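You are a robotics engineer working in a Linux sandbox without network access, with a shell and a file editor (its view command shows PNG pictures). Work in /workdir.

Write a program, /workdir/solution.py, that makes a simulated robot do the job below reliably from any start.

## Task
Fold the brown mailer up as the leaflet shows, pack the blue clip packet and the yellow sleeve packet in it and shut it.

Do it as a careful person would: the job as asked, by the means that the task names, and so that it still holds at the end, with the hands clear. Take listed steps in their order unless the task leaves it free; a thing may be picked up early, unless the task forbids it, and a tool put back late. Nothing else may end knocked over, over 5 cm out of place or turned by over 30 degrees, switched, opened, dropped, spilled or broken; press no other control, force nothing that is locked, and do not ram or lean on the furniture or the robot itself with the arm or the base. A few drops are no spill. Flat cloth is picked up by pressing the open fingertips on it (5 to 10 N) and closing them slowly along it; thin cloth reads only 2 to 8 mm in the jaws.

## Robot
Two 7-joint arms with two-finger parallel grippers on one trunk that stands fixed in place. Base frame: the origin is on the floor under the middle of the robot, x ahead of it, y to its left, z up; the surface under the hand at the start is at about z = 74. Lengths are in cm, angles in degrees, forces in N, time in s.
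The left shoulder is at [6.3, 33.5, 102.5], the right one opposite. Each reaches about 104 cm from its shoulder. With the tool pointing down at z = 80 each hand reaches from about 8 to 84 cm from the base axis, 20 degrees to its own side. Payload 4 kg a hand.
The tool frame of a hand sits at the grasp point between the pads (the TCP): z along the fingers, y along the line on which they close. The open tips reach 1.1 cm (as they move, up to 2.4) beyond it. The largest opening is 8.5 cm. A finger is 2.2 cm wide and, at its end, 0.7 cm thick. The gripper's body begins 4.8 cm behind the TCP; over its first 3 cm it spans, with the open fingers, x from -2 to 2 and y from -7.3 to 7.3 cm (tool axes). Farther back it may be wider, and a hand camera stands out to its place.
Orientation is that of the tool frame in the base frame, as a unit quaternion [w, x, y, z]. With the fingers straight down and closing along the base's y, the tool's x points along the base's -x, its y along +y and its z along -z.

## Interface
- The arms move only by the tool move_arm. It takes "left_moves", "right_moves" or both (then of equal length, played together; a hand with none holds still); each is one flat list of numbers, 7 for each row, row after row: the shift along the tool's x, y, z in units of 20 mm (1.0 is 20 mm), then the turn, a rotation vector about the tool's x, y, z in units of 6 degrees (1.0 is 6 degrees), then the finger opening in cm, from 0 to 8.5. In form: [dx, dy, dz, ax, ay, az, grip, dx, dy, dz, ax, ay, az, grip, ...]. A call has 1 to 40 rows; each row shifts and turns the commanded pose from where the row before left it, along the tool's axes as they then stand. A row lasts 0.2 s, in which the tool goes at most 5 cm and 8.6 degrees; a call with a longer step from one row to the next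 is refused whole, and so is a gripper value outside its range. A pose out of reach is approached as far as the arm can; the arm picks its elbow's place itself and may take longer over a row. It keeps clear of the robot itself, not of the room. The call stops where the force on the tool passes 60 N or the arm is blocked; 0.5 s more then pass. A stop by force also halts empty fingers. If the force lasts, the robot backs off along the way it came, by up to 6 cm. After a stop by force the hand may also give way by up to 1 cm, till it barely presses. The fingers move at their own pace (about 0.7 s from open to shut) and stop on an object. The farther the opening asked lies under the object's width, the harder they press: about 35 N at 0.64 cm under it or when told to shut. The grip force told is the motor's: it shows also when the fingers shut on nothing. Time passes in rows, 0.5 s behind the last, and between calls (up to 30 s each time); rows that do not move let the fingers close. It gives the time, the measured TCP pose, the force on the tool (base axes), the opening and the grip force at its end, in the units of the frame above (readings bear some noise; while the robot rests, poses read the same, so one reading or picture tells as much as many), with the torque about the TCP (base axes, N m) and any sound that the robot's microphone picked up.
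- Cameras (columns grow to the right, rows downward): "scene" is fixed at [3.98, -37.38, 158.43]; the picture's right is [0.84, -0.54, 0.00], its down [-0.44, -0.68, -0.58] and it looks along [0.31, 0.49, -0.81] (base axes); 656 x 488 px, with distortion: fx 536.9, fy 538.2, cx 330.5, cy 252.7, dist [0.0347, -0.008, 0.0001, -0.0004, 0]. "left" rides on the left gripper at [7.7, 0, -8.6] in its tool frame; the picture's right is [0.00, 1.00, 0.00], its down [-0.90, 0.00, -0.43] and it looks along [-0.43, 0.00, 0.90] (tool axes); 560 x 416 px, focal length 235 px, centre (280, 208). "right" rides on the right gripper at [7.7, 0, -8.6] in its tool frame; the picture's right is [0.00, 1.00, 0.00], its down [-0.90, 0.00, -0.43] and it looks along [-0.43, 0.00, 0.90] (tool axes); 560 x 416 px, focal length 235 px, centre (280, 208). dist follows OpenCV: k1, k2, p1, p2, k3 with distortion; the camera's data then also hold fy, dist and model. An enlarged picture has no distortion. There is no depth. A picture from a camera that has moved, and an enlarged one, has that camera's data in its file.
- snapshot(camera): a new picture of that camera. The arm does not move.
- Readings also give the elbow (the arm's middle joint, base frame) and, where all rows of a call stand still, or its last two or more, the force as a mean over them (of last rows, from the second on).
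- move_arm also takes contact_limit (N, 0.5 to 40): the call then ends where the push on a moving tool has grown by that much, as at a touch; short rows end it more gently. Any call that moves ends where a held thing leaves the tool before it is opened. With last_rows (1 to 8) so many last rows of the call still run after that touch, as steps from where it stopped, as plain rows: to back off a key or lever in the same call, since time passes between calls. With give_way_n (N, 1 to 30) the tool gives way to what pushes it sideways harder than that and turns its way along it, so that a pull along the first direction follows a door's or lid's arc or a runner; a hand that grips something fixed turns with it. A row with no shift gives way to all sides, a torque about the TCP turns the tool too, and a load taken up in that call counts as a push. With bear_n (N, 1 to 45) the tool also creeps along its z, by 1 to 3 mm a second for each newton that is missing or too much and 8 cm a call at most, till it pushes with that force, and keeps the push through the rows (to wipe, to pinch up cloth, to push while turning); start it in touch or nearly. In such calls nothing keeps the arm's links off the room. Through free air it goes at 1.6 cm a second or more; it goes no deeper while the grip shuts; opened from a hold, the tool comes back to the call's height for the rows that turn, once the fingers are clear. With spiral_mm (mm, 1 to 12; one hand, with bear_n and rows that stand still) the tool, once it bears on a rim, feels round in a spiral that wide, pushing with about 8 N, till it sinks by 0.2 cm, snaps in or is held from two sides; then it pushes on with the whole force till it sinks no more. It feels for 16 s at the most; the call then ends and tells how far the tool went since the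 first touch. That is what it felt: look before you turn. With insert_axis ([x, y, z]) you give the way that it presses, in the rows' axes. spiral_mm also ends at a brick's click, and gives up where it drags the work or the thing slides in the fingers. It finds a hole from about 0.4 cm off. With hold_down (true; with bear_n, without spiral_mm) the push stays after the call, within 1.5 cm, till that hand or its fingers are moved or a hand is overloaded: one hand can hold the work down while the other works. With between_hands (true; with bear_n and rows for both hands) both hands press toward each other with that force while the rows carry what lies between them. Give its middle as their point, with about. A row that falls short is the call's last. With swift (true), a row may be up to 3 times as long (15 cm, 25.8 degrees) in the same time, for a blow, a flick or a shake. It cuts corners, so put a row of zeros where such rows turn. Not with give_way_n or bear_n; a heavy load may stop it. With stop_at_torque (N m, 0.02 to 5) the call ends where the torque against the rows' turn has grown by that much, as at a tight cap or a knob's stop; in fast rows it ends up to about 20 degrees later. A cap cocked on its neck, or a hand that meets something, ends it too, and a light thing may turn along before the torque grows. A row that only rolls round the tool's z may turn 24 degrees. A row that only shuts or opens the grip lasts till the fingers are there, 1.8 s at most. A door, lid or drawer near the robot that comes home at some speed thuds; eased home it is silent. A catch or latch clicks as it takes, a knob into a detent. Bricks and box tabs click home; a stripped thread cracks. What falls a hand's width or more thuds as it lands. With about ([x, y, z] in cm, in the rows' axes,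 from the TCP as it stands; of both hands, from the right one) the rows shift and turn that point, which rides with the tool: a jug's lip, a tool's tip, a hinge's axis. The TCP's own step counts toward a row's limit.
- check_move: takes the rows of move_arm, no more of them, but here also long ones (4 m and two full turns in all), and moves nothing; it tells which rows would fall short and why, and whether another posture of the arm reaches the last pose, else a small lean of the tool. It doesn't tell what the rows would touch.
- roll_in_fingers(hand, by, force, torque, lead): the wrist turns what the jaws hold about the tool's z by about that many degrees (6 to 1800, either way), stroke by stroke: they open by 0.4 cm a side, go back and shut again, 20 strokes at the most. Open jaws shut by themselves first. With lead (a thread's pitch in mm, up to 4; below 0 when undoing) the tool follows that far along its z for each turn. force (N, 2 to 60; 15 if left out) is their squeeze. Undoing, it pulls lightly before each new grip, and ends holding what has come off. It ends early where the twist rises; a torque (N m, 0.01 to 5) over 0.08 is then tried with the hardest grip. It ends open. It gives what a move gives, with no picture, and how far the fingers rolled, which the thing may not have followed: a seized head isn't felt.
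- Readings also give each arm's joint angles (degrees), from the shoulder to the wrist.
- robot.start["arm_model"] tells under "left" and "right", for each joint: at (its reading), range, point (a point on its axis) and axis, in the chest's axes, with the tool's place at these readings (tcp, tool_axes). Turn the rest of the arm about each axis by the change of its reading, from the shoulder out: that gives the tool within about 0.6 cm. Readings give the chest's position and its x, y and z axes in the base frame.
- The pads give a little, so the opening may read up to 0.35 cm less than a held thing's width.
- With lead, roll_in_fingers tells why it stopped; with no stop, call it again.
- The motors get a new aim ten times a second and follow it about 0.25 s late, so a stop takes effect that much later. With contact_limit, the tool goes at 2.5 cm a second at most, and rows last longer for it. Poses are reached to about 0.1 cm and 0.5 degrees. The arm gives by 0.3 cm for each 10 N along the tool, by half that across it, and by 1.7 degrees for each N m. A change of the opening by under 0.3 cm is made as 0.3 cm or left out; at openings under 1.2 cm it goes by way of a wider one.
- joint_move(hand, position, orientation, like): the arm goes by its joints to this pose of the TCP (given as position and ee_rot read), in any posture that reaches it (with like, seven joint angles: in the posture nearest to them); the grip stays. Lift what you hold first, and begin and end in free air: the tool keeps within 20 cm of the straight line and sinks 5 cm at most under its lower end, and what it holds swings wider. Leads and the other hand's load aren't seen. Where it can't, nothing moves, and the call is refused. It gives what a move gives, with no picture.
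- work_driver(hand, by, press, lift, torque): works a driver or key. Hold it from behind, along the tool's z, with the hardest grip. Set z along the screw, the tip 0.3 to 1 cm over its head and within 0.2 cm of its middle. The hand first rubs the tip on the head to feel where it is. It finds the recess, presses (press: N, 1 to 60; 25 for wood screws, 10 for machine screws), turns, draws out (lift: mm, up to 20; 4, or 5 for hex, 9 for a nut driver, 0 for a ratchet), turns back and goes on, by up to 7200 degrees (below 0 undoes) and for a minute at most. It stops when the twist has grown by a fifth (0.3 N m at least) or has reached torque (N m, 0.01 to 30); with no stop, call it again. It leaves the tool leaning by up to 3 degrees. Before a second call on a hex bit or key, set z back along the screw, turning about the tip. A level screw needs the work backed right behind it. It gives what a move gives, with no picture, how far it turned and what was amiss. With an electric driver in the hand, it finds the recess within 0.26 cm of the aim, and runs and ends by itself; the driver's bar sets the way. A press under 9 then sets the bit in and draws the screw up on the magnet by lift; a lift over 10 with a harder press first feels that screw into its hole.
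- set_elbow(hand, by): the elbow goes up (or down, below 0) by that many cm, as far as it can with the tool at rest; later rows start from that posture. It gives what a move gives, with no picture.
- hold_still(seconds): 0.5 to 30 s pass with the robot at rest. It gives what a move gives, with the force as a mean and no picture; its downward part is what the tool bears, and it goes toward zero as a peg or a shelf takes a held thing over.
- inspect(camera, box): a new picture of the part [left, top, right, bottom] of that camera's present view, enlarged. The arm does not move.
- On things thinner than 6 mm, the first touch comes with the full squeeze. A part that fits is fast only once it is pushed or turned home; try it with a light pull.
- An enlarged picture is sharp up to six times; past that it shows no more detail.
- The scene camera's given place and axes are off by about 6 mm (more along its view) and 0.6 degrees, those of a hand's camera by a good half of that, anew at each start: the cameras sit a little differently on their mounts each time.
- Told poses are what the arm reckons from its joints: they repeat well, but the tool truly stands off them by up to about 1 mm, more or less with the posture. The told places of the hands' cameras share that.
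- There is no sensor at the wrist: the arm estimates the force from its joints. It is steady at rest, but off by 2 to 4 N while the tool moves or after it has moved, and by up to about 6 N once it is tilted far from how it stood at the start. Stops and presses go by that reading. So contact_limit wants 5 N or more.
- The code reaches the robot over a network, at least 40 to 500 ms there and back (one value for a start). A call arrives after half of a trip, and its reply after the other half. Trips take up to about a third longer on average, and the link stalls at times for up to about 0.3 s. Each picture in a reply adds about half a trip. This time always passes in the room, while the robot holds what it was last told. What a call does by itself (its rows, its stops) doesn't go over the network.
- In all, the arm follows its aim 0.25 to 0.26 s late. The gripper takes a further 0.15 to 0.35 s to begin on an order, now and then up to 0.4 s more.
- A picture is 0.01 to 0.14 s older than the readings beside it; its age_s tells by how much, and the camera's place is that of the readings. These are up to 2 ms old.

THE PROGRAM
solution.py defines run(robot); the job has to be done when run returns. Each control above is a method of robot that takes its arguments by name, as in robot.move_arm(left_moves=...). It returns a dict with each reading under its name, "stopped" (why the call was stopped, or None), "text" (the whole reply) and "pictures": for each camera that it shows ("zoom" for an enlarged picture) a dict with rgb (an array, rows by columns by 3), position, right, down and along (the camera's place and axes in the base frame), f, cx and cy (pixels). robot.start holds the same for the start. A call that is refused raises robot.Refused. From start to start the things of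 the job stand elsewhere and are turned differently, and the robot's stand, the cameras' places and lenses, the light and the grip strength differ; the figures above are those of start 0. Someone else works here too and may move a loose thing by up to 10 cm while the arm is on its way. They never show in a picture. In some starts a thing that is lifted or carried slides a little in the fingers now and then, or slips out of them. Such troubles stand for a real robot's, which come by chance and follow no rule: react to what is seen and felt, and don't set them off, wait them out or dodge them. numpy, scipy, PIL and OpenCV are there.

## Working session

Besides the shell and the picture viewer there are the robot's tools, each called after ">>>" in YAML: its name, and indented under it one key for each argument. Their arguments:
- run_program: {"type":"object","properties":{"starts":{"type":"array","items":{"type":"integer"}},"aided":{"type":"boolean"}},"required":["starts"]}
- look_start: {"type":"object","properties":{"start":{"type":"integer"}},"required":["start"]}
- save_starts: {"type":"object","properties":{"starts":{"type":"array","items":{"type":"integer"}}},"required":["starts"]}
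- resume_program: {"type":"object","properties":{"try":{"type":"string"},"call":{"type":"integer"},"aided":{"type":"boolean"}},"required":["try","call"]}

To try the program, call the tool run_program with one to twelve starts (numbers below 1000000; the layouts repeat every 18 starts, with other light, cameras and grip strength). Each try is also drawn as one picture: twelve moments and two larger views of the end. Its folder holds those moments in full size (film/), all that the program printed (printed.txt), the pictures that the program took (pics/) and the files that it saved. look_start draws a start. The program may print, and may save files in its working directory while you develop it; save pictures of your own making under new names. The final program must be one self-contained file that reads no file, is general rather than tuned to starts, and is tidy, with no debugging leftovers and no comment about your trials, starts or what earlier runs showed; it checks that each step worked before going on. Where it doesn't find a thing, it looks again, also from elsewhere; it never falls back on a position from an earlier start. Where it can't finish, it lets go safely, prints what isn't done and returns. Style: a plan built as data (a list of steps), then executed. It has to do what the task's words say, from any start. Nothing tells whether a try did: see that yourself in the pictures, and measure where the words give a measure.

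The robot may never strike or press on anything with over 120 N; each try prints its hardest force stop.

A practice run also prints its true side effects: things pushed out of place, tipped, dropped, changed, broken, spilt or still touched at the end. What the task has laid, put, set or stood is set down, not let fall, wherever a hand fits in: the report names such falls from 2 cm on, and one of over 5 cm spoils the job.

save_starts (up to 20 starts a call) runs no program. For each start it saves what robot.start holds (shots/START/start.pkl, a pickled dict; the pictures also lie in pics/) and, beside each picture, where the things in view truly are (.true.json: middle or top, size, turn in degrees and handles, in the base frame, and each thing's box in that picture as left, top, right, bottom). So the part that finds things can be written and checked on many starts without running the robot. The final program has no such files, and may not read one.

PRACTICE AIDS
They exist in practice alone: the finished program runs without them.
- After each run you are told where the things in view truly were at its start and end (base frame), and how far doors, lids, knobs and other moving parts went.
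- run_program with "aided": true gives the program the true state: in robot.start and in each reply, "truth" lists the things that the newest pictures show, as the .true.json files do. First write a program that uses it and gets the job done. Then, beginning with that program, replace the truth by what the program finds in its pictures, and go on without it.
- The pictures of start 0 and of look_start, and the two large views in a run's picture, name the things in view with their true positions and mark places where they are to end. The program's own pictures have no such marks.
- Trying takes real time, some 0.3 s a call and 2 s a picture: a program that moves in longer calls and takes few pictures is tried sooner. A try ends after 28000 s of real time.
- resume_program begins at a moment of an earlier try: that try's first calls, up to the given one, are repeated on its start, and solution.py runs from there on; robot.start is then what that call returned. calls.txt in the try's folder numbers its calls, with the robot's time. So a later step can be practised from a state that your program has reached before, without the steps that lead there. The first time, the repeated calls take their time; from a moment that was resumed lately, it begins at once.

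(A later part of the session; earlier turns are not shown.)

>>> run_program:
  starts: [18,19,20,23,25,27,34,29]
  aided: true

```text
start 18: the program ran to its end; ended at 191 s after 86 calls; force stops 0; side effects: none; picture: runs/059_start18/film.png
truly, at the start (base frame, cm): brown mailer middle [30.0, 19.8, 74.1], turned -79.0 degrees; blue clip packet middle [33.2, -23.7, 76.2], turned 140.0 degrees; brown mailer inside top [30.4, 19.9, 74.3], turned -79.0 degrees; yellow sleeve packet middle [39.0, -16.8, 76.2], turned 140.0 degrees; brown mailer left lid wing middle [44.0, 32.4, 74.1], turned to 0.0 degrees (shut 90.0, open 0.0); brown mailer tuck flap middle [53.3, 24.1, 74.1], turned to -0.0 degrees (shut 90.0, open 0.0); brown mailer lid middle [45.8, 22.8, 74.1], turned to -0.0 degrees (shut 90.0, open 0.0); brown mailer left back ear middle [35.9, 31.8, 74.1], turned to 0.0 degrees (shut 90.0, open 0.0); brown mailer back wall middle [38.0, 21.3, 74.1], turned to -0.0 degrees (shut 90.0, open 0.0); spares work board middle [36.7, -19.5, 74.7], turned 140.0 degrees; brown mailer right lid wing middle [47.6, 13.1, 74.1], turned to 0.0 degrees (shut 90.0, open 0.0); mailer leaflet middle [73.8, 10.4, 87.3], turned -95.0 degrees; brown mailer right inner wall middle [33.4, 1.9, 74.1], turned to -0.0 degrees (shut 90.0, open 0.0); brown mailer right wall top middle [32.8, 5.0, 74.1], turned to -0.0 degrees (shut 90.0, open 0.0); brown mailer left outer wall middle [27.9, 31.4, 74.1], turned to -0.0 degrees (shut 90.0, open 0.0); brown mailer left wall top middle [27.3, 34.7, 74.1], turned to -0.0 degrees (shut 90.0, open 0.0)
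truly, at the end (base frame, cm): brown mailer middle [29.1, 17.8, 74.2], turned -67.0 degrees; blue clip packet middle [33.2, -23.7, 76.2], turned 140.0 degrees; brown mailer inside top [29.5, 18.0, 74.3], turned -67.0 degrees; yellow sleeve packet middle [39.0, -16.8, 76.2], turned 140.0 degrees; brown mailer left inner wall middle [21.9, 34.6, 74.2], turned to -0.0 degrees (shut 90.0, open 0.0); brown mailer left wall top middle [23.1, 31.7, 74.2], turned to -0.0 degrees (shut 90.0, open 0.0); brown mailer right inner wall middle [36.3, 1.0, 74.2], turned to 0.2 degrees (shut 90.0, open 0.0); brown mailer right wall top middle [35.1, 4.0, 74.2], turned to -0.2 degrees (shut 90.0, open 0.0); brown mailer left outer wall middle [24.4, 28.7, 74.2], turned to 0.1 degrees (shut 90.0, open 0.0); brown mailer left back ear middle [32.2, 30.8, 74.2], turned to 0.2 degrees (shut 90.0, open 0.0); brown mailer right outer wall middle [33.8, 7.0, 74.2], turned to 0.1 degrees (shut 90.0, open 0.0); brown mailer right front ear middle [26.1, 4.8, 74.2], turned to 0.0 degrees (shut 90.0, open 0.0); brown mailer right back ear middle [40.7, 11.1, 74.2], turned to 0.2 degrees (shut 90.0, open 0.0); brown mailer left front ear middle [17.6, 24.5, 74.2], turned to 0.1 degrees (shut 90.0, open 0.0); brown mailer left lid wing middle [40.0, 33.2, 74.2], turned to 0.3 degrees (shut 90.0, open 0.0); brown mailer back wall middle [36.6, 21.0, 74.1], turned to 0.1 degrees (shut 90.0, open 0.0)
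truly, parts that move: brown mailer left lid wing turns from 90 (shut) to 0 (open) degrees: 0 at the start, 0 to 0.3 on the way, 0.3 at the end; brown mailer tuck flap turns from 90 (shut) to 0 (open) degrees: -0 at the start, -0 to -0 on the way, -0 at the end; brown mailer lid turns from 90 (shut) to 0 (open) degrees: -0 at the start, -0 to 0.1 on the way, 0.1 at the end; brown mailer left back ear turns from 90 (shut) to 0 (open) degrees: 0 at the start, 0 to 0.2 on the way, 0.2 at the end; brown mailer back wall turns from 90 (shut) to 0 (open) degrees: -0 at the start, -0 to 0.1 on the way, 0.1 at the end; brown mailer right lid wing turns from 90 (shut) to 0 (open) degrees: 0 at the start, 0 to 0.3 on the way, 0.3 at the end; brown mailer right inner wall turns from 90 (shut) to 0 (open) degrees: -0 at the start, -0 to 0.2 on the way, 0.2 at the end; brown mailer right wall top turns from 90 (shut) to 0 (open) degrees: -0 at the start, -0.2 to -0 on the way, -0.2 at the end
Not done: raise the front wall; raise the back wall; fold the left ears in; fold the right ears in; roll the right side in; roll the left side in; fold the left wing; fold the flap; fold the right wing; pack the blue packet; pack the yellow packet; shut the lid

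start 19: the program ran to its end; ended at 759 s after 308 calls; force stops 0; side effects: none; picture: runs/059_start19/film.png
truly, at the start (base frame, cm): brown mailer middle [39.3, 21.2, 74.1], turned -100.0 degrees; blue clip packet middle [48.3, -18.6, 76.2], turned 65.0 degrees; brown mailer inside top [39.7, 21.1, 74.3], turned -100.0 degrees; yellow sleeve packet middle [56.5, -22.4, 76.2], turned 65.0 degrees; spares work board middle [53.3, -20.9, 74.7], turned 65.0 degrees; brown mailer back wall middle [47.3, 19.8, 74.1], turned to -0.0 degrees (shut 90.0, open 0.0); brown mailer lid middle [55.1, 18.4, 74.1], turned to -0.0 degrees (shut 90.0, open 0.0); brown mailer left back ear middle [49.0, 30.4, 74.1], turned to 0.0 degrees (shut 90.0, open 0.0); brown mailer left lid wing middle [56.8, 28.0, 74.1], turned to 0.0 degrees (shut 90.0, open 0.0); brown mailer left outer wall middle [41.4, 32.8, 74.1], turned to -0.0 degrees (shut 90.0, open 0.0); brown mailer right back ear middle [45.2, 9.2, 74.1], turned to 0.0 degrees (shut 90.0, open 0.0); brown mailer tuck flap middle [62.5, 17.0, 74.1], turned to -0.0 degrees (shut 90.0, open 0.0); brown mailer right lid wing middle [53.4, 8.7, 74.1], turned to 0.0 degrees (shut 90.0, open 0.0); brown mailer left wall top middle [41.9, 36.0, 74.1], turned to -0.0 degrees (shut 90.0, open 0.0); brown mailer left inner wall middle [42.5, 39.2, 74.1], turned to -0.0 degrees (shut 90.0, open 0.0); brown mailer right outer wall middle [37.2, 9.6, 74.1], turned to -0.0 degrees (shut 90.0, open 0.0)
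truly, at the end (base frame, cm): brown mailer left wall top middle [43.6, 26.9, 80.0], turned to 94.0 degrees (shut 90.0, open 0.0); brown mailer right wall top middle [45.4, 10.0, 80.0], turned to 91.9 degrees (shut 90.0, open 0.0); brown mailer left outer wall middle [43.6, 27.2, 77.1], turned to 89.6 degrees (shut 90.0, open 0.0); brown mailer left lid wing middle [43.9, 25.8, 77.7], turned to 99.9 degrees (shut 90.0, open 0.0); brown mailer left inner wall middle [43.7, 26.5, 77.1], turned to 85.3 degrees (shut 90.0, open 0.0); brown mailer right outer wall middle [45.5, 9.6, 77.1], turned to 89.5 degrees (shut 90.0, open 0.0); brown mailer right lid wing middle [45.4, 11.2, 77.7], turned to 99.7 degrees (shut 90.0, open 0.0); brown mailer right inner wall middle [45.4, 10.4, 77.2], turned to 87.4 degrees (shut 90.0, open 0.0); brown mailer lid middle [44.6, 18.5, 79.8], turned to 91.5 degrees (shut 90.0, open 0.0); brown mailer front wall middle [39.4, 17.9, 77.1], turned to 89.4 degrees (shut 90.0, open 0.0); brown mailer tuck flap middle [39.7, 17.9, 77.0], turned to 88.1 degrees (shut 90.0, open 0.0); brown mailer back wall middle [49.6, 19.0, 77.1], turned to 91.0 degrees (shut 90.0, open 0.0); spares work board middle [53.3, -20.9, 74.7], turned 65.0 degrees; mailer leaflet middle [80.6, 16.5, 87.3], turned -81.0 degrees
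truly, parts that move: brown mailer back wall turns from 90 (shut) to 0 (open) degrees: -0 at the start, -0 to 160.8 on the way, 91 at the end; brown mailer lid turns from 90 (shut) to 0 (open) degrees: -0 at the start, -78.1 to 91.5 on the way, 91.5 at the end; brown mailer left back ear turns from 90 (shut) to 0 (open) degrees: 0 at the start, -77.1 to 165.7 on the way, 90 at the end; brown mailer left lid wing turns from 90 (shut) to 0 (open) degrees: 0 at the start, 0 to 168.3 on the way, 99.9 at the end; brown mailer left outer wall turns from 90 (shut) to 0 (open) degrees: -0 at the start, -0 to 90.6 on the way, 89.6 at the end; brown mailer right back ear turns from 90 (shut) to 0 (open) degrees: 0 at the start, -77.1 to 161.1 on the way, 89.5 at the end; brown mailer tuck flap turns from 90 (shut) to 0 (open) degrees: -0 at the start, -0 to 111.2 on the way, 88.1 at the end; brown mailer right lid wing turns from 90 (shut) to 0 (open) degrees: 0 at the start, 0 to 167.7 on the way, 99.7 at the end
The mailer is folded, packed and shut.

start 20: the program ran to its end; ended at 744 s after 311 calls; force stops 0; side effects: none; picture: runs/059_start20/film.png
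truly, at the start (base frame, cm): brown mailer middle [38.6, 18.3, 74.1], turned -117.0 degrees; blue clip packet middle [49.5, -25.7, 76.2], turned 154.0 degrees; brown mailer inside top [39.0, 18.1, 74.3], turned -117.0 degrees; yellow sleeve packet middle [53.5, -17.6, 76.2], turned 154.0 degrees; spares work board middle [52.0, -20.8, 74.7], turned 154.0 degrees; brown mailer left back ear middle [50.6, 24.3, 74.1], turned to 0.0 degrees (shut 90.0, open 0.0); brown mailer left outer wall middle [44.0, 28.8, 74.1], turned to -0.0 degrees (shut 90.0, open 0.0); brown mailer left wall top middle [45.5, 31.8, 74.1], turned to -0.0 degrees (shut 90.0, open 0.0); brown mailer left lid wing middle [57.4, 19.8, 74.1], turned to 0.0 degrees (shut 90.0, open 0.0); brown mailer back wall middle [45.8, 14.6, 74.1], turned to -0.0 degrees (shut 90.0, open 0.0); brown mailer left inner wall middle [46.9, 34.6, 74.1], turned to -0.0 degrees (shut 90.0, open 0.0); brown mailer lid middle [52.9, 11.0, 74.1], turned to -0.0 degrees (shut 90.0, open 0.0); brown mailer left front ear middle [36.4, 31.5, 74.1], turned to -0.0 degrees (shut 90.0, open 0.0); mailer leaflet middle [74.9, 25.4, 87.3], turned -75.0 degrees; brown mailer right lid wing middle [48.5, 2.3, 74.1], turned to 0.0 degrees (shut 90.0, open 0.0); brown mailer front wall middle [31.4, 22.0, 74.1], turned to 0.0 degrees (shut 90.0, open 0.0)
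truly, at the end (base frame, cm): brown mailer left wall top middle [42.5, 29.0, 80.0], turned to 94.2 degrees (shut 90.0, open 0.0); brown mailer right wall top middle [44.3, 12.1, 80.0], turned to 91.5 degrees (shut 90.0, open 0.0); brown mailer left outer wall middle [42.5, 29.3, 77.1], turned to 89.6 degrees (shut 90.0, open 0.0); brown mailer left lid wing middle [42.8, 27.8, 77.7], turned to 99.9 degrees (shut 90.0, open 0.0); brown mailer left inner wall middle [42.5, 28.6, 77.1], turned to 85.1 degrees (shut 90.0, open 0.0); brown mailer right outer wall middle [44.4, 11.7, 77.1], turned to 89.5 degrees (shut 90.0, open 0.0); brown mailer right lid wing middle [44.3, 13.2, 77.7], turned to 99.2 degrees (shut 90.0, open 0.0); brown mailer right inner wall middle [44.3, 12.4, 77.2], turned to 87.8 degrees (shut 90.0, open 0.0); brown mailer lid middle [43.5, 20.5, 79.8], turned to 91.5 degrees (shut 90.0, open 0.0); brown mailer front wall middle [38.3, 20.0, 77.1], turned to 89.3 degrees (shut 90.0, open 0.0); brown mailer tuck flap middle [38.6, 20.0, 77.0], turned to 88.1 degrees (shut 90.0, open 0.0); brown mailer back wall middle [48.5, 21.1, 77.1], turned to 91.0 degrees (shut 90.0, open 0.0); spares work board middle [52.0, -20.8, 74.7], turned 154.0 degrees; mailer leaflet middle [74.9, 25.4, 87.3], turned -75.0 degrees
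truly, parts that move: brown mailer left back ear turns from 90 (shut) to 0 (open) degrees: 0 at the start, -77.4 to 166 on the way, 89.8 at the end; brown mailer left outer wall turns from 90 (shut) to 0 (open) degrees: -0 at the start, -0 to 90.6 on the way, 89.6 at the end; brown mailer left wall top turns from 90 (shut) to 0 (open) degrees: -0 at the start, -0 to 98.6 on the way, 94.2 at the end; brown mailer left lid wing turns from 90 (shut) to 0 (open) degrees: 0 at the start, 0 to 168.6 on the way, 99.9 at the end; brown mailer back wall turns from 90 (shut) to 0 (open) degrees: -0 at the start, -0 to 160.9 on the way, 91 at the end; brown mailer left inner wall turns from 90 (shut) to 0 (open) degrees: -0 at the start, -0.2 to 98.7 on the way, 85.1 at the end; brown mailer lid turns from 90 (shut) to 0 (open) degrees: -0 at the start, -77.8 to 91.5 on the way, 91.5 at the end; brown mailer left front ear turns from 90 (shut) to 0 (open) degrees: -0 at the start, -50.8 to 163.5 on the way, 89.8 at the end
The mailer is folded, packed and shut.

start 23: the program ran to its end; ended at 625 s after 292 calls; force stops 0; side effects: none; picture: runs/059_start23/film.png
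truly, at the start (base frame, cm): brown mailer middle [38.3, 6.7, 74.1], turned -61.0 degrees; blue clip packet middle [43.0, -26.8, 76.2], turned 32.0 degrees; brown mailer inside top [38.7, 6.9, 74.3], turned -61.0 degrees; yellow sleeve packet middle [47.9, -34.4, 76.2], turned 32.0 degrees; spares work board middle [46.0, -31.4, 74.7], turned 32.0 degrees; brown mailer back wall middle [45.4, 10.7, 74.1], turned to -0.0 degrees (shut 90.0, open 0.0); brown mailer right back ear middle [50.5, 1.3, 74.1], turned to 0.0 degrees (shut 90.0, open 0.0); brown mailer lid middle [52.3, 14.6, 74.1], turned to -0.0 degrees (shut 90.0, open 0.0); brown mailer right inner wall middle [47.3, -9.2, 74.1], turned to -0.0 degrees (shut 90.0, open 0.0); brown mailer right outer wall middle [44.1, -3.6, 74.1], turned to -0.0 degrees (shut 90.0, open 0.0); brown mailer right lid wing middle [57.2, 6.0, 74.1], turned to 0.0 degrees (shut 90.0, open 0.0); brown mailer left back ear middle [40.0, 20.0, 74.1], turned to 0.0 degrees (shut 90.0, open 0.0); brown mailer left lid wing middle [47.5, 23.2, 74.1], turned to 0.0 degrees (shut 90.0, open 0.0); brown mailer right wall top middle [45.7, -6.4, 74.1], turned to -0.0 degrees (shut 90.0, open 0.0); brown mailer front wall middle [31.3, 2.8, 74.1], turned to 0.0 degrees (shut 90.0, open 0.0); brown mailer left outer wall middle [32.5, 17.0, 74.1], turned to -0.0 degrees (shut 90.0, open 0.0)
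truly, at the end (base frame, cm): brown mailer left wall top middle [43.0, 26.8, 80.0], turned to 93.8 degrees (shut 90.0, open 0.0); brown mailer right wall top middle [45.0, 9.9, 80.0], turned to 92.4 degrees (shut 90.0, open 0.0); brown mailer left outer wall middle [42.9, 27.2, 77.1], turned to 89.6 degrees (shut 90.0, open 0.0); brown mailer left lid wing middle [43.3, 25.6, 77.7], turned to 101.8 degrees (shut 90.0, open 0.0); brown mailer left inner wall middle [43.0, 26.5, 77.1], turned to 85.5 degrees (shut 90.0, open 0.0); brown mailer right outer wall middle [45.0, 9.6, 77.1], turned to 89.5 degrees (shut 90.0, open 0.0); brown mailer right lid wing middle [45.0, 11.1, 77.7], turned to 100.3 degrees (shut 90.0, open 0.0); brown mailer right inner wall middle [44.9, 10.3, 77.2], turned to 86.9 degrees (shut 90.0, open 0.0); brown mailer lid middle [44.0, 18.4, 79.8], turned to 91.5 degrees (shut 90.0, open 0.0); brown mailer front wall middle [38.8, 17.8, 77.1], turned to 89.3 degrees (shut 90.0, open 0.0); brown mailer tuck flap middle [39.1, 17.8, 77.0], turned to 88.1 degrees (shut 90.0, open 0.0); brown mailer back wall middle [49.0, 19.0, 77.1], turned to 91.1 degrees (shut 90.0, open 0.0); mailer leaflet middle [82.5, 9.0, 87.3], turned -99.0 degrees; spares work board middle [46.0, -31.4, 74.7], turned 32.0 degrees; orange work t-shirt middle [65.4, 60.9, 78.0], its own corners (two of the hem, then the upper outer ends) [[65.6, 72.6, 74.7], [66.5, 59.0, 74.1], [54.7, 70.7, 74.5], [72.0, 68.7, 74.1]], the middle of its top edge [63.4, 48.0, 75.0], 13% lying open
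truly, parts that move: brown mailer back wall turns from 90 (shut) to 0 (open) degrees: -0 at the start, -0 to 160.7 on the way, 91.1 at the end; brown mailer right back ear turns from 90 (shut) to 0 (open) degrees: 0 at the start, -76.9 to 163.7 on the way, 89.5 at the end; brown mailer lid turns from 90 (shut) to 0 (open) degrees: -0 at the start, -77.8 to 91.5 on the way, 91.5 at the end; brown mailer right inner wall turns from 90 (shut) to 0 (open) degrees: -0 at the start, -0.1 to 109 on the way, 86.9 at the end; brown mailer right outer wall turns from 90 (shut) to 0 (open) degrees: -0 at the start, -0 to 90.6 on the way, 89.5 at the end; brown mailer right lid wing turns from 90 (shut) to 0 (open) degrees: 0 at the start, 0 to 169.5 on the way, 100.3 at the end; brown mailer left back ear turns from 90 (shut) to 0 (open) degrees: 0 at the start, -76.9 to 162.4 on the way, 90 at the end; brown mailer left lid wing turns from 90 (shut) to 0 (open) degrees: 0 at the start, 0 to 172 on the way, 101.8 at the end
The mailer is folded, packed and shut.

start 25: the program ran to its end; ended at 712 s after 311 calls; force stops 0; side effects: none; picture: runs/059_start25/film.png
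truly, at the start (base frame, cm): brown mailer middle [58.8, 17.3, 74.1], turned -118.0 degrees; blue clip packet middle [68.1, -14.1, 76.2], turned -30.0 degrees; brown mailer inside top [59.1, 17.1, 74.3], turned -118.0 degrees; yellow sleeve packet middle [63.6, -21.9, 76.2], turned -30.0 degrees; spares work board middle [65.4, -18.8, 74.7], turned -30.0 degrees; brown mailer right inner wall middle [50.1, 1.2, 74.1], turned to -0.0 degrees (shut 90.0, open 0.0); brown mailer right wall top middle [51.6, 4.0, 74.1], turned to -0.0 degrees (shut 90.0, open 0.0); brown mailer right front ear middle [46.7, 11.6, 74.1], turned to -0.0 degrees (shut 90.0, open 0.0); brown mailer right back ear middle [60.7, 4.0, 74.1], turned to 0.0 degrees (shut 90.0, open 0.0); brown mailer front wall middle [51.7, 21.1, 74.1], turned to 0.0 degrees (shut 90.0, open 0.0); brown mailer right outer wall middle [53.2, 6.9, 74.1], turned to -0.0 degrees (shut 90.0, open 0.0); brown mailer right lid wing middle [68.2, 1.0, 74.1], turned to 0.0 degrees (shut 90.0, open 0.0); brown mailer left front ear middle [56.9, 30.5, 74.1], turned to -0.0 degrees (shut 90.0, open 0.0); brown mailer left outer wall middle [64.4, 27.6, 74.1], turned to -0.0 degrees (shut 90.0, open 0.0); brown mailer back wall middle [65.9, 13.4, 74.1], turned to -0.0 degrees (shut 90.0, open 0.0); brown mailer left wall top middle [65.9, 30.5, 74.1], turned to -0.0 degrees (shut 90.0, open 0.0)
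truly, at the end (base frame, cm): brown mailer left wall top middle [55.0, 23.0, 80.0], turned to 94.1 degrees (shut 90.0, open 0.0); brown mailer right wall top middle [54.4, 6.0, 80.0], turned to 91.4 degrees (shut 90.0, open 0.0); brown mailer left outer wall middle [55.0, 23.3, 77.1], turned to 89.6 degrees (shut 90.0, open 0.0); brown mailer left lid wing middle [55.1, 21.7, 77.7], turned to 102.3 degrees (shut 90.0, open 0.0); brown mailer left inner wall middle [55.0, 22.6, 77.1], turned to 85.2 degrees (shut 90.0, open 0.0); brown mailer right outer wall middle [54.4, 5.6, 77.1], turned to 89.5 degrees (shut 90.0, open 0.0); brown mailer right lid wing middle [54.6, 7.1, 77.7], turned to 99.6 degrees (shut 90.0, open 0.0); brown mailer right inner wall middle [54.4, 6.4, 77.2], turned to 87.9 degrees (shut 90.0, open 0.0); brown mailer lid middle [54.8, 14.5, 79.8], turned to 91.4 degrees (shut 90.0, open 0.0); brown mailer front wall middle [49.5, 14.7, 77.1], turned to 89.3 degrees (shut 90.0, open 0.0); brown mailer tuck flap middle [49.8, 14.7, 77.0], turned to 88.1 degrees (shut 90.0, open 0.0); brown mailer back wall middle [59.8, 14.3, 77.1], turned to 91.1 degrees (shut 90.0, open 0.0); spares work board middle [65.4, -18.8, 74.7], turned -30.0 degrees
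truly, parts that move: brown mailer right inner wall turns from 90 (shut) to 0 (open) degrees: -0 at the start, -0.2 to 109 on the way, 87.9 at the end; brown mailer right wall top turns from 90 (shut) to 0 (open) degrees: -0 at the start, -0.2 to 98 on the way, 91.4 at the end; brown mailer right front ear turns from 90 (shut) to 0 (open) degrees: -0 at the start, -60.1 to 162.2 on the way, 89.4 at the end; brown mailer right back ear turns from 90 (shut) to 0 (open) degrees: 0 at the start, -75.3 to 161.5 on the way, 89.5 at the end; brown mailer front wall turns from 90 (shut) to 0 (open) degrees: 0 at the start, 0 to 155.6 on the way, 89.3 at the end; brown mailer right outer wall turns from 90 (shut) to 0 (open) degrees: -0 at the start, -0 to 90.5 on the way, 89.5 at the end; brown mailer right lid wing turns from 90 (shut) to 0 (open) degrees: 0 at the start, 0 to 168.2 on the way, 99.6 at the end; brown mailer left front ear turns from 90 (shut) to 0 (open) degrees: -0 at the start, -60.1 to 166.3 on the way, 90 at the end
The mailer is folded, packed and shut.

start 27: the program ran to its end; ended at 660 s after 316 calls; force stops 1, the hardest at 60 N; side effects: none; picture: runs/059_start27/film.png
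truly, at the start (base frame, cm): brown mailer middle [38.3, 26.0, 74.1], turned -88.0 degrees; blue clip packet middle [41.9, -17.3, 76.2], turned 107.0 degrees; brown mailer inside top [38.7, 26.0, 74.3], turned -88.0 degrees; yellow sleeve packet middle [50.5, -14.7, 76.2], turned 107.0 degrees; spares work board middle [47.1, -15.7, 74.7], turned 107.0 degrees; brown mailer left back ear middle [45.9, 37.0, 74.1], turned to 0.0 degrees (shut 90.0, open 0.0); brown mailer left lid wing middle [54.1, 36.3, 74.1], turned to 0.0 degrees (shut 90.0, open 0.0); brown mailer left outer wall middle [37.9, 37.8, 74.1], turned to -0.0 degrees (shut 90.0, open 0.0); brown mailer left wall top middle [37.8, 41.1, 74.1], turned to -0.0 degrees (shut 90.0, open 0.0); brown mailer back wall middle [46.4, 26.2, 74.1], turned to -0.0 degrees (shut 90.0, open 0.0); brown mailer lid middle [54.3, 26.5, 74.1], turned to -0.0 degrees (shut 90.0, open 0.0); brown mailer left inner wall middle [37.7, 44.3, 74.1], turned to -0.0 degrees (shut 90.0, open 0.0); brown mailer tuck flap middle [61.9, 26.7, 74.1], turned to -0.0 degrees (shut 90.0, open 0.0); brown mailer left front ear middle [30.0, 36.5, 74.1], turned to -0.0 degrees (shut 90.0, open 0.0); brown mailer right inner wall middle [38.8, 7.7, 74.1], turned to -0.0 degrees (shut 90.0, open 0.0); brown mailer right lid wing middle [54.6, 16.6, 74.1], turned to 0.0 degrees (shut 90.0, open 0.0)
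truly, at the end (base frame, cm): brown mailer left wall top middle [40.9, 31.4, 80.0], turned to 94.1 degrees (shut 90.0, open 0.0); brown mailer right wall top middle [42.4, 14.4, 80.0], turned to 92.0 degrees (shut 90.0, open 0.0); brown mailer left outer wall middle [40.8, 31.7, 77.1], turned to 89.6 degrees (shut 90.0, open 0.0); brown mailer left lid wing middle [41.1, 30.2, 77.7], turned to 99.7 degrees (shut 90.0, open 0.0); brown mailer left inner wall middle [40.9, 31.0, 77.1], turned to 85.2 degrees (shut 90.0, open 0.0); brown mailer right outer wall middle [42.4, 14.1, 77.1], turned to 89.5 degrees (shut 90.0, open 0.0); brown mailer right lid wing middle [42.4, 15.7, 77.7], turned to 101.9 degrees (shut 90.0, open 0.0); brown mailer right inner wall middle [42.3, 14.8, 77.2], turned to 87.3 degrees (shut 90.0, open 0.0); brown mailer lid middle [41.7, 22.9, 79.8], turned to 91.4 degrees (shut 90.0, open 0.0); brown mailer front wall middle [36.4, 22.4, 77.1], turned to 89.3 degrees (shut 90.0, open 0.0); brown mailer tuck flap middle [36.7, 22.5, 77.0], turned to 88.1 degrees (shut 90.0, open 0.0); brown mailer back wall middle [46.7, 23.4, 77.1], turned to 91.1 degrees (shut 90.0, open 0.0); spares work board middle [47.1, -15.7, 74.7], turned 107.0 degrees; mailer leaflet middle [82.7, 12.9, 87.3], turned -92.0 degrees
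truly, parts that move: brown mailer left back ear turns from 90 (shut) to 0 (open) degrees: 0 at the start, -76.9 to 166.1 on the way, 89.5 at the end; brown mailer left lid wing turns from 90 (shut) to 0 (open) degrees: 0 at the start, 0 to 168.7 on the way, 99.7 at the end; brown mailer left outer wall turns from 90 (shut) to 0 (open) degrees: -0 at the start, -0 to 90.5 on the way, 89.6 at the end; brown mailer left wall top turns from 90 (shut) to 0 (open) degrees: -0 at the start, -0.1 to 99.9 on the way, 94.1 at the end; brown mailer back wall turns from 90 (shut) to 0 (open) degrees: -0 at the start, -0 to 160.7 on the way, 91.1 at the end; brown mailer lid turns from 90 (shut) to 0 (open) degrees: -0 at the start, -78.1 to 91.4 on the way, 91.4 at the end; brown mailer left inner wall turns from 90 (shut) to 0 (open) degrees: -0 at the start, -0.1 to 110.1 on the way, 85.2 at the end; brown mailer tuck flap turns from 90 (shut) to 0 (open) degrees: -0 at the start, -0 to 111.4 on the way, 88.1 at the end
Could not set the walls upright this time: the left hand stopped: stopped in row 7 (right hand): the force on the tool passed its limit at 60 N (the readings are from after the stop); the commanded pose is now the measured one
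The mailer is folded, packed and shut.

start 34: the program ran to its end; ended at 650 s after 308 calls; force stops 0; side effects: none; picture: runs/059_start34/film.png
truly, at the start (base frame, cm): brown mailer middle [39.4, 23.0, 74.1], turned -114.0 degrees; blue clip packet middle [29.6, -15.0, 76.2], turned 93.0 degrees; brown mailer inside top [39.8, 22.9, 74.3], turned -114.0 degrees; yellow sleeve packet middle [38.6, -14.5, 76.2], turned 93.0 degrees; brown mailer left inner wall middle [46.8, 39.7, 74.1], turned to -0.0 degrees (shut 90.0, open 0.0); brown mailer left wall top middle [45.5, 36.8, 74.1], turned to -0.0 degrees (shut 90.0, open 0.0); brown mailer left outer wall middle [44.2, 33.8, 74.1], turned to -0.0 degrees (shut 90.0, open 0.0); brown mailer left back ear middle [51.0, 29.6, 74.1], turned to 0.0 degrees (shut 90.0, open 0.0); brown mailer right lid wing middle [50.2, 7.5, 74.1], turned to 0.0 degrees (shut 90.0, open 0.0); spares work board middle [35.1, -14.7, 74.7], turned 93.0 degrees; brown mailer right back ear middle [42.4, 10.0, 74.1], turned to 0.0 degrees (shut 90.0, open 0.0); brown mailer left front ear middle [36.4, 36.0, 74.1], turned to -0.0 degrees (shut 90.0, open 0.0); brown mailer right inner wall middle [32.1, 6.3, 74.1], turned to -0.0 degrees (shut 90.0, open 0.0); brown mailer left lid wing middle [58.1, 25.6, 74.1], turned to 0.0 degrees (shut 90.0, open 0.0); brown mailer right wall top middle [33.3, 9.2, 74.1], turned to -0.0 degrees (shut 90.0, open 0.0); brown mailer right outer wall middle [34.7, 12.2, 74.1], turned to -0.0 degrees (shut 90.0, open 0.0)
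truly, at the end (base frame, cm): brown mailer left wall top middle [41.9, 28.1, 80.0], turned to 93.7 degrees (shut 90.0, open 0.0); brown mailer right wall top middle [44.3, 11.2, 80.0], turned to 92.1 degrees (shut 90.0, open 0.0); brown mailer left outer wall middle [41.9, 28.4, 77.1], turned to 89.6 degrees (shut 90.0, open 0.0); brown mailer left lid wing middle [42.2, 27.0, 77.7], turned to 99.5 degrees (shut 90.0, open 0.0); brown mailer left inner wall middle [42.0, 27.7, 77.1], turned to 85.6 degrees (shut 90.0, open 0.0); brown mailer right lid wing middle [44.3, 12.4, 77.7], turned to 97.6 degrees (shut 90.0, open 0.0); brown mailer right outer wall middle [44.4, 10.9, 77.1], turned to 89.5 degrees (shut 90.0, open 0.0); brown mailer right inner wall middle [44.3, 11.6, 77.2], turned to 87.2 degrees (shut 90.0, open 0.0); brown mailer lid middle [43.2, 19.7, 79.8], turned to 91.5 degrees (shut 90.0, open 0.0); brown mailer front wall middle [38.0, 18.9, 77.1], turned to 89.4 degrees (shut 90.0, open 0.0); brown mailer tuck flap middle [38.3, 19.0, 77.0], turned to 88.0 degrees (shut 90.0, open 0.0); brown mailer back wall middle [48.2, 20.4, 77.1], turned to 91.0 degrees (shut 90.0, open 0.0); spares work board middle [35.1, -14.7, 74.7], turned 93.0 degrees; mailer leaflet middle [77.7, 7.2, 87.3], turned -94.0 degrees
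truly, parts that move: brown mailer left inner wall turns from 90 (shut) to 0 (open) degrees: -0 at the start, -0.1 to 107.1 on the way, 85.6 at the end; brown mailer left wall top turns from 90 (shut) to 0 (open) degrees: -0 at the start, -0 to 99.3 on the way, 93.7 at the end; brown mailer left outer wall turns from 90 (shut) to 0 (open) degrees: -0 at the start, -0 to 90.5 on the way, 89.6 at the end; brown mailer left back ear turns from 90 (shut) to 0 (open) degrees: 0 at the start, -76.9 to 166.6 on the way, 89.7 at the end; brown mailer right lid wing turns from 90 (shut) to 0 (open) degrees: 0 at the start, 0 to 165.1 on the way, 97.6 at the end; brown mailer right back ear turns from 90 (shut) to 0 (open) degrees: 0 at the start, -76.9 to 160 on the way, 89.5 at the end; brown mailer left front ear turns from 90 (shut) to 0 (open) degrees: -0 at the start, -47.5 to 160.6 on the way, 89.7 at the end; brown mailer right inner wall turns from 90 (shut) to 0 (open) degrees: -0 at the start, -0.1 to 104 on the way, 87.2 at the end
The mailer is folded, packed and shut.

start 29: the program ran to its end; ended at 752 s after 313 calls; force stops 1, the hardest at 60 N; side effects: none; picture: runs/059_start29/film.png
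truly, at the start (base frame, cm): brown mailer middle [47.0, 21.3, 74.1], turned -93.0 degrees; blue clip packet middle [58.3, -5.3, 76.2], turned -61.0 degrees; brown mailer inside top [47.4, 21.3, 74.3], turned -93.0 degrees; yellow sleeve packet middle [50.4, -9.6, 76.2], turned -61.0 degrees; brown mailer left wall top middle [47.9, 36.4, 74.1], turned to -0.0 degrees (shut 90.0, open 0.0); brown mailer left inner wall middle [48.1, 39.6, 74.1], turned to -0.0 degrees (shut 90.0, open 0.0); brown mailer left outer wall middle [47.7, 33.1, 74.1], turned to -0.0 degrees (shut 90.0, open 0.0); brown mailer left back ear middle [55.6, 31.6, 74.1], turned to 0.0 degrees (shut 90.0, open 0.0); brown mailer left front ear middle [39.7, 32.5, 74.1], turned to -0.0 degrees (shut 90.0, open 0.0); brown mailer left lid wing middle [63.6, 30.2, 74.1], turned to 0.0 degrees (shut 90.0, open 0.0); brown mailer back wall middle [55.1, 20.9, 74.1], turned to -0.0 degrees (shut 90.0, open 0.0); brown mailer front wall middle [39.0, 21.8, 74.1], turned to 0.0 degrees (shut 90.0, open 0.0); brown mailer lid middle [63.0, 20.4, 74.1], turned to -0.0 degrees (shut 90.0, open 0.0); brown mailer right inner wall middle [45.9, 3.1, 74.1], turned to -0.0 degrees (shut 90.0, open 0.0); brown mailer right wall top middle [46.1, 6.3, 74.1], turned to -0.0 degrees (shut 90.0, open 0.0); brown mailer tuck flap middle [70.6, 19.9, 74.1], turned to -0.0 degrees (shut 90.0, open 0.0)
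truly, at the end (base frame, cm): brown mailer left wall top middle [44.5, 26.3, 80.0], turned to 94.0 degrees (shut 90.0, open 0.0); brown mailer right wall top middle [46.1, 9.3, 80.0], turned to 91.6 degrees (shut 90.0, open 0.0); brown mailer left outer wall middle [44.4, 26.6, 77.1], turned to 89.6 degrees (shut 90.0, open 0.0); brown mailer left lid wing middle [44.7, 25.0, 77.7], turned to 102.1 degrees (shut 90.0, open 0.0); brown mailer left inner wall middle [44.5, 25.9, 77.1], turned to 85.3 degrees (shut 90.0, open 0.0); brown mailer right outer wall middle [46.2, 9.0, 77.1], turned to 89.5 degrees (shut 90.0, open 0.0); brown mailer right lid wing middle [46.1, 10.5, 77.7], turned to 100.3 degrees (shut 90.0, open 0.0); brown mailer right inner wall middle [46.1, 9.7, 77.2], turned to 87.7 degrees (shut 90.0, open 0.0); brown mailer lid middle [45.3, 17.8, 79.8], turned to 91.4 degrees (shut 90.0, open 0.0); spares work board middle [53.5, -7.9, 74.7], turned -61.0 degrees; brown mailer front wall middle [40.1, 17.3, 77.1], turned to 89.3 degrees (shut 90.0, open 0.0); brown mailer tuck flap middle [40.4, 17.3, 77.0], turned to 88.1 degrees (shut 90.0, open 0.0); brown mailer back wall middle [50.4, 18.3, 77.1], turned to 91.1 degrees (shut 90.0, open 0.0); mailer leaflet middle [82.8, 10.4, 87.3], turned -97.0 degrees
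truly, parts that move: brown mailer left wall top turns from 90 (shut) to 0 (open) degrees: -0 at the start, -0 to 98.6 on the way, 94 at the end; brown mailer left inner wall turns from 90 (shut) to 0 (open) degrees: -0 at the start, -0.2 to 109 on the way, 85.3 at the end; brown mailer left outer wall turns from 90 (shut) to 0 (open) degrees: -0 at the start, -0 to 90.5 on the way, 89.6 at the end; brown mailer left back ear turns from 90 (shut) to 0 (open) degrees: 0 at the start, -77.2 to 167.7 on the way, 90 at the end; brown mailer left front ear turns from 90 (shut) to 0 (open) degrees: -0 at the start, -48.4 to 160.6 on the way, 89.9 at the end; brown mailer left lid wing turns from 90 (shut) to 0 (open) degrees: 0 at the start, 0 to 172 on the way, 102.1 at the end; brown mailer back wall turns from 90 (shut) to 0 (open) degrees: -0 at the start, -0 to 160.8 on the way, 91.1 at the end; brown mailer front wall turns from 90 (shut) to 0 (open) degrees: 0 at the start, 0 to 152.1 on the way, 89.3 at the end
Could not set the walls upright this time: the left hand stopped: stopped in row 7 (right hand): the force on the tool passed its limit at 60 N (the readings are from after the stop); the commanded pose is now the measured one
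The mailer is folded, packed and shut.
```

```bash
cd /workdir && cp -r src tmp/src_059 && cat > dev/sum.sh <<'E'
#!/bin/bash
# sum.sh FIRST [LAST]: retries, failures, real stops and notes
for d in /workdir/runs/*; do n=$(basename $d); if [ $((10#${n%%_*})) -ge $1 ] && [ $((10#${n%%_*})) -le ${2:-999} ]; then echo "--- $n"; grep "^=\|^!\|STOP\|NOTE" $d/log.txt | grep -v " x0 ok\| x1 ok\|held thing left\|heard: click\|changed by as much" | sed 's/ F(.*\(STOP\|NOTE\)/ \1/; s/out of reach, approached as far as the arm can//; s/ (1 is at the shoulder)//' | cut -c1-${W:-150}; fi; done
E
dev/sum.sh 59; awk '/^## 4/,/^# try 2/' runs/059_start18/log.txt | cut -c1-140; grep -h "^= " runs/059_start34/log.txt | grep -v x0 | cut -c1-75
```

```text
--- 059_start18
40 move t86 r3 (-13.53,0.14,0.39) NOTE right hand : row 3 (row 3: the arm would meet the robot's body; short by 0.8 cm and 0.0 degrees)
65 move t142 r3 (-13.50,0.18,0.44) NOTE right hand : row 3 (row 3: the arm would meet the robot's body; short by 0.7 cm and 0.0 degrees)
= 4 raise the front wall @34 x2 FAILED t186 (29.1,17.8,23.3) 
--- 059_start19
= 2 make room for the front wall @11 x2 ok t60 (38.8,14.9,5.2) 
--- 059_start20
= 2 make room for the front wall @11 x2 ok t59 (35.9,14.0,5.8) 
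--- 059_start23
--- 059_start25
--- 059_start27
125 move t280 l8 (-6.12,6.73,3.14) STOP stopped in row 7 (right hand): the force on the tool passed its limit at 60 N (the readings are from after the
= + set the walls upright @119 x2 ok t326 (40.8,22.7,5.4) FR=85 BA=88 LI=-38 lfe=93 lbe=98 rfe=94 rbe=95
--- 059_start29
116 move t297 l8 (-5.98,6.84,3.13) STOP stopped in row 7 (right hand): the force on the tool passed its limit at 60 N (the readings are from after the
= + set the walls upright @110 x2 ok t351 (44.0,27.2,13.7) FR=85 BA=89 LI=-37 lfe=93 lbe=99 rfe=94 rbe=94
--- 059_start34
= 2 make room for the front wall @11 x2 ok t52 (38.5,17.8,12.9) 
## 4 raise the front wall @34
# try 1 raise the front wall at (29.0,17.8,23.3) 
35 move t77 l10 (8.21,-0.03,0.94) F(-1,0,0) w8.5/0 q(117,40,-69) s30 M(-0.0,0.0)y-0 
36 move t79 l3 (8.19,-0.06,0.46) F(-3,3,28) w8.6/1 q(117,38,-70) s30 M(-0.0,0.0)y-0 
37 snap t79
38 move t81 r5 (-13.15,-16.01,15.97) F(2,2,1) w6.1/0 q(126,33,123) s21 M(-0.0,0.0)y-0 
39 move t84 r8 (-13.79,0.19,1.51) F(2,2,1) w6.1/0 q(101,44,85) s27 M(-0.0,0.0)y-0 
40 move t86 r3 (-13.53,0.14,0.39) F(1,1,0) w6.1/0 q(101,42,86) s26 M(-0.0,0.0)y-0  NOTE right hand out of reach, approached as far as the ar
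41 move t88 r8 (-11.43,0.21,1.42) F(1,1,0) w6.1/0 q(105,33,88) s25 M(-0.0,0.0)y-0 
42 move t90 r4 (-11.33,-0.17,1.43) F(1,0,1) w6.1/0 q(104,36,103) s31 M(-0.0,0.0)y-0 
43 move t92 r6 (-10.97,-0.23,1.68) F(0,1,0) w6.1/0 q(112,34,70) s13 M(-0.0,0.0)y-0 
44 move t94 r3 (-9.55,-0.02,2.85) F(0,0,0) w6.1/0 q(115,35,45) s7 M(-0.0,0.0)y-0 
45 move t99 r18 (4.55,0.02,15.05) F(0,1,0) w6.1/0 q(95,44,89) s12 M(-0.0,0.0)y-0 
46 move t102 r11 (-9.70,-0.03,2.64) F(0,0,0) w6.1/0 q(115,34,44) s6 M(0.1,-0.0)y-0 
47 move t103 l2 (8.27,-0.06,3.87) F(-0,-0,0) w8.5/0 q(116,43,-67) s30 M(0.1,-0.0)y-0 
48 move t106 l10 (2.85,0.06,0.61) F(0,-1,1) w8.5/0 q(131,22,-89) s20 M(0.1,-0.0)y-0 
49 move t108 l3 (2.91,-0.00,0.27) F(-3,1,30) w8.6/1 q(132,20,-91) s18 M(0.1,-0.0)y-0 
50 move t110 r9 (-1.29,0.04,3.12) F(-0,2,2) w6.1/0 q(106,33,64) s9 M(0.1,-0.0)y-0 
51 move t114 r13 (-0.51,0.26,2.31) F(-9,-4,21) w6.1/0 q(106,31,58) s6 M(0.1,-0.0)y-0 
52 move t118 r15 (-11.57,-0.21,11.09) F(0,1,-0) w6.1/0 q(112,44,65) s11 M(0.1,-0.0)y-0 
53 move t121 r5 (-12.94,-16.00,15.97) F(1,1,0) w6.1/0 q(126,32,134) s14 M(0.1,-0.0)y-0 
54 move t123 r5 (-0.15,-17.54,26.74) F(2,1,0) w8.5/0 q(108,40,155) s38 M(0.1,-0.0)y-0 
55 move t124 l2 (2.91,0.02,1.32) F(-1,-0,0) w8.5/0 q(131,24,-88) s19 M(0.1,-0.0)y-0 
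56 move t126 l4 (2.96,0.03,12.32) F(-0,-0,1) w8.5/0 q(124,45,-73) s21 M(0.1,-0.0)y-0 
57 move t129 l7 (3.85,16.60,26.27) F(-1,-0,1) w8.5/0 q(126,65,-14) s67 M(0.1,-0.0)y-0 
58 snap t129
59 snap t129
# try 2 raise the front wall at (29.1,17.8,23.4) 
= 0 find the blank @0 x1 ok t14 (39.4,23.0,-23.7) 
= 1 find the packets @6 x1 ok t19 (39.4,23.0,-23.7) 
= 2 make room for the front wall @11 x2 ok t52 (38.5,17.8,12.9) 
= 3 adjust the cameras @29 x1 ok t79 (38.5,17.8,12.9) 
= 4 raise the front wall @43 x1 ok t130 (39.1,17.8,13.2) FR=85 BA=37 lfe=-2
= 5 raise the back wall @69 x1 ok t170 (39.5,18.0,13.2) FR=85 BA=87 LI=-36 
= + make room for the sides @83 x1 ok t188 (42.0,19.9,6.4) FR=85 BA=83 LI=-
= 6 fold the left ears in @83 x1 ok t234 (42.0,20.0,6.3) FR=74 BA=80 LI=-37
= 7 fold the right ears in @109 x1 ok t281 (42.0,20.0,6.3) FR=70 BA=73 LI=-
= + set the walls upright @127 x1 ok t314 (41.9,20.3,7.4) FR=85 BA=88 LI=-3
= 8 roll the right side in @127 x1 ok t377 (42.1,20.4,7.2) FR=88 BA=89 LI=-
= 9 roll the left side in @180 x1 ok t441 (42.4,20.5,7.1) FR=89 BA=89 LI=-3
= 10 fold the left wing @214 x1 ok t475 (42.4,20.5,7.1) FR=89 BA=90 LI=-40 
= 11 fold the flap @226 x1 ok t510 (42.6,20.5,7.6) FR=90 BA=91 LI=-40 FL=53
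= 12 fold the right wing @242 x1 ok t549 (42.9,20.2,7.9) FR=89 BA=89 LI=-41
= 13 pack the blue packet @257 x1 ok t572 (42.9,20.2,7.9) FR=89 BA=89 LI=-4
= 14 pack the yellow packet @270 x1 ok t597 (42.9,20.2,7.9) FR=89 BA=89 LI=
= 15 shut the lid @283 x1 ok t650 (43.1,19.7,8.1) FR=89 BA=91 LI=92 FL=88 l
```

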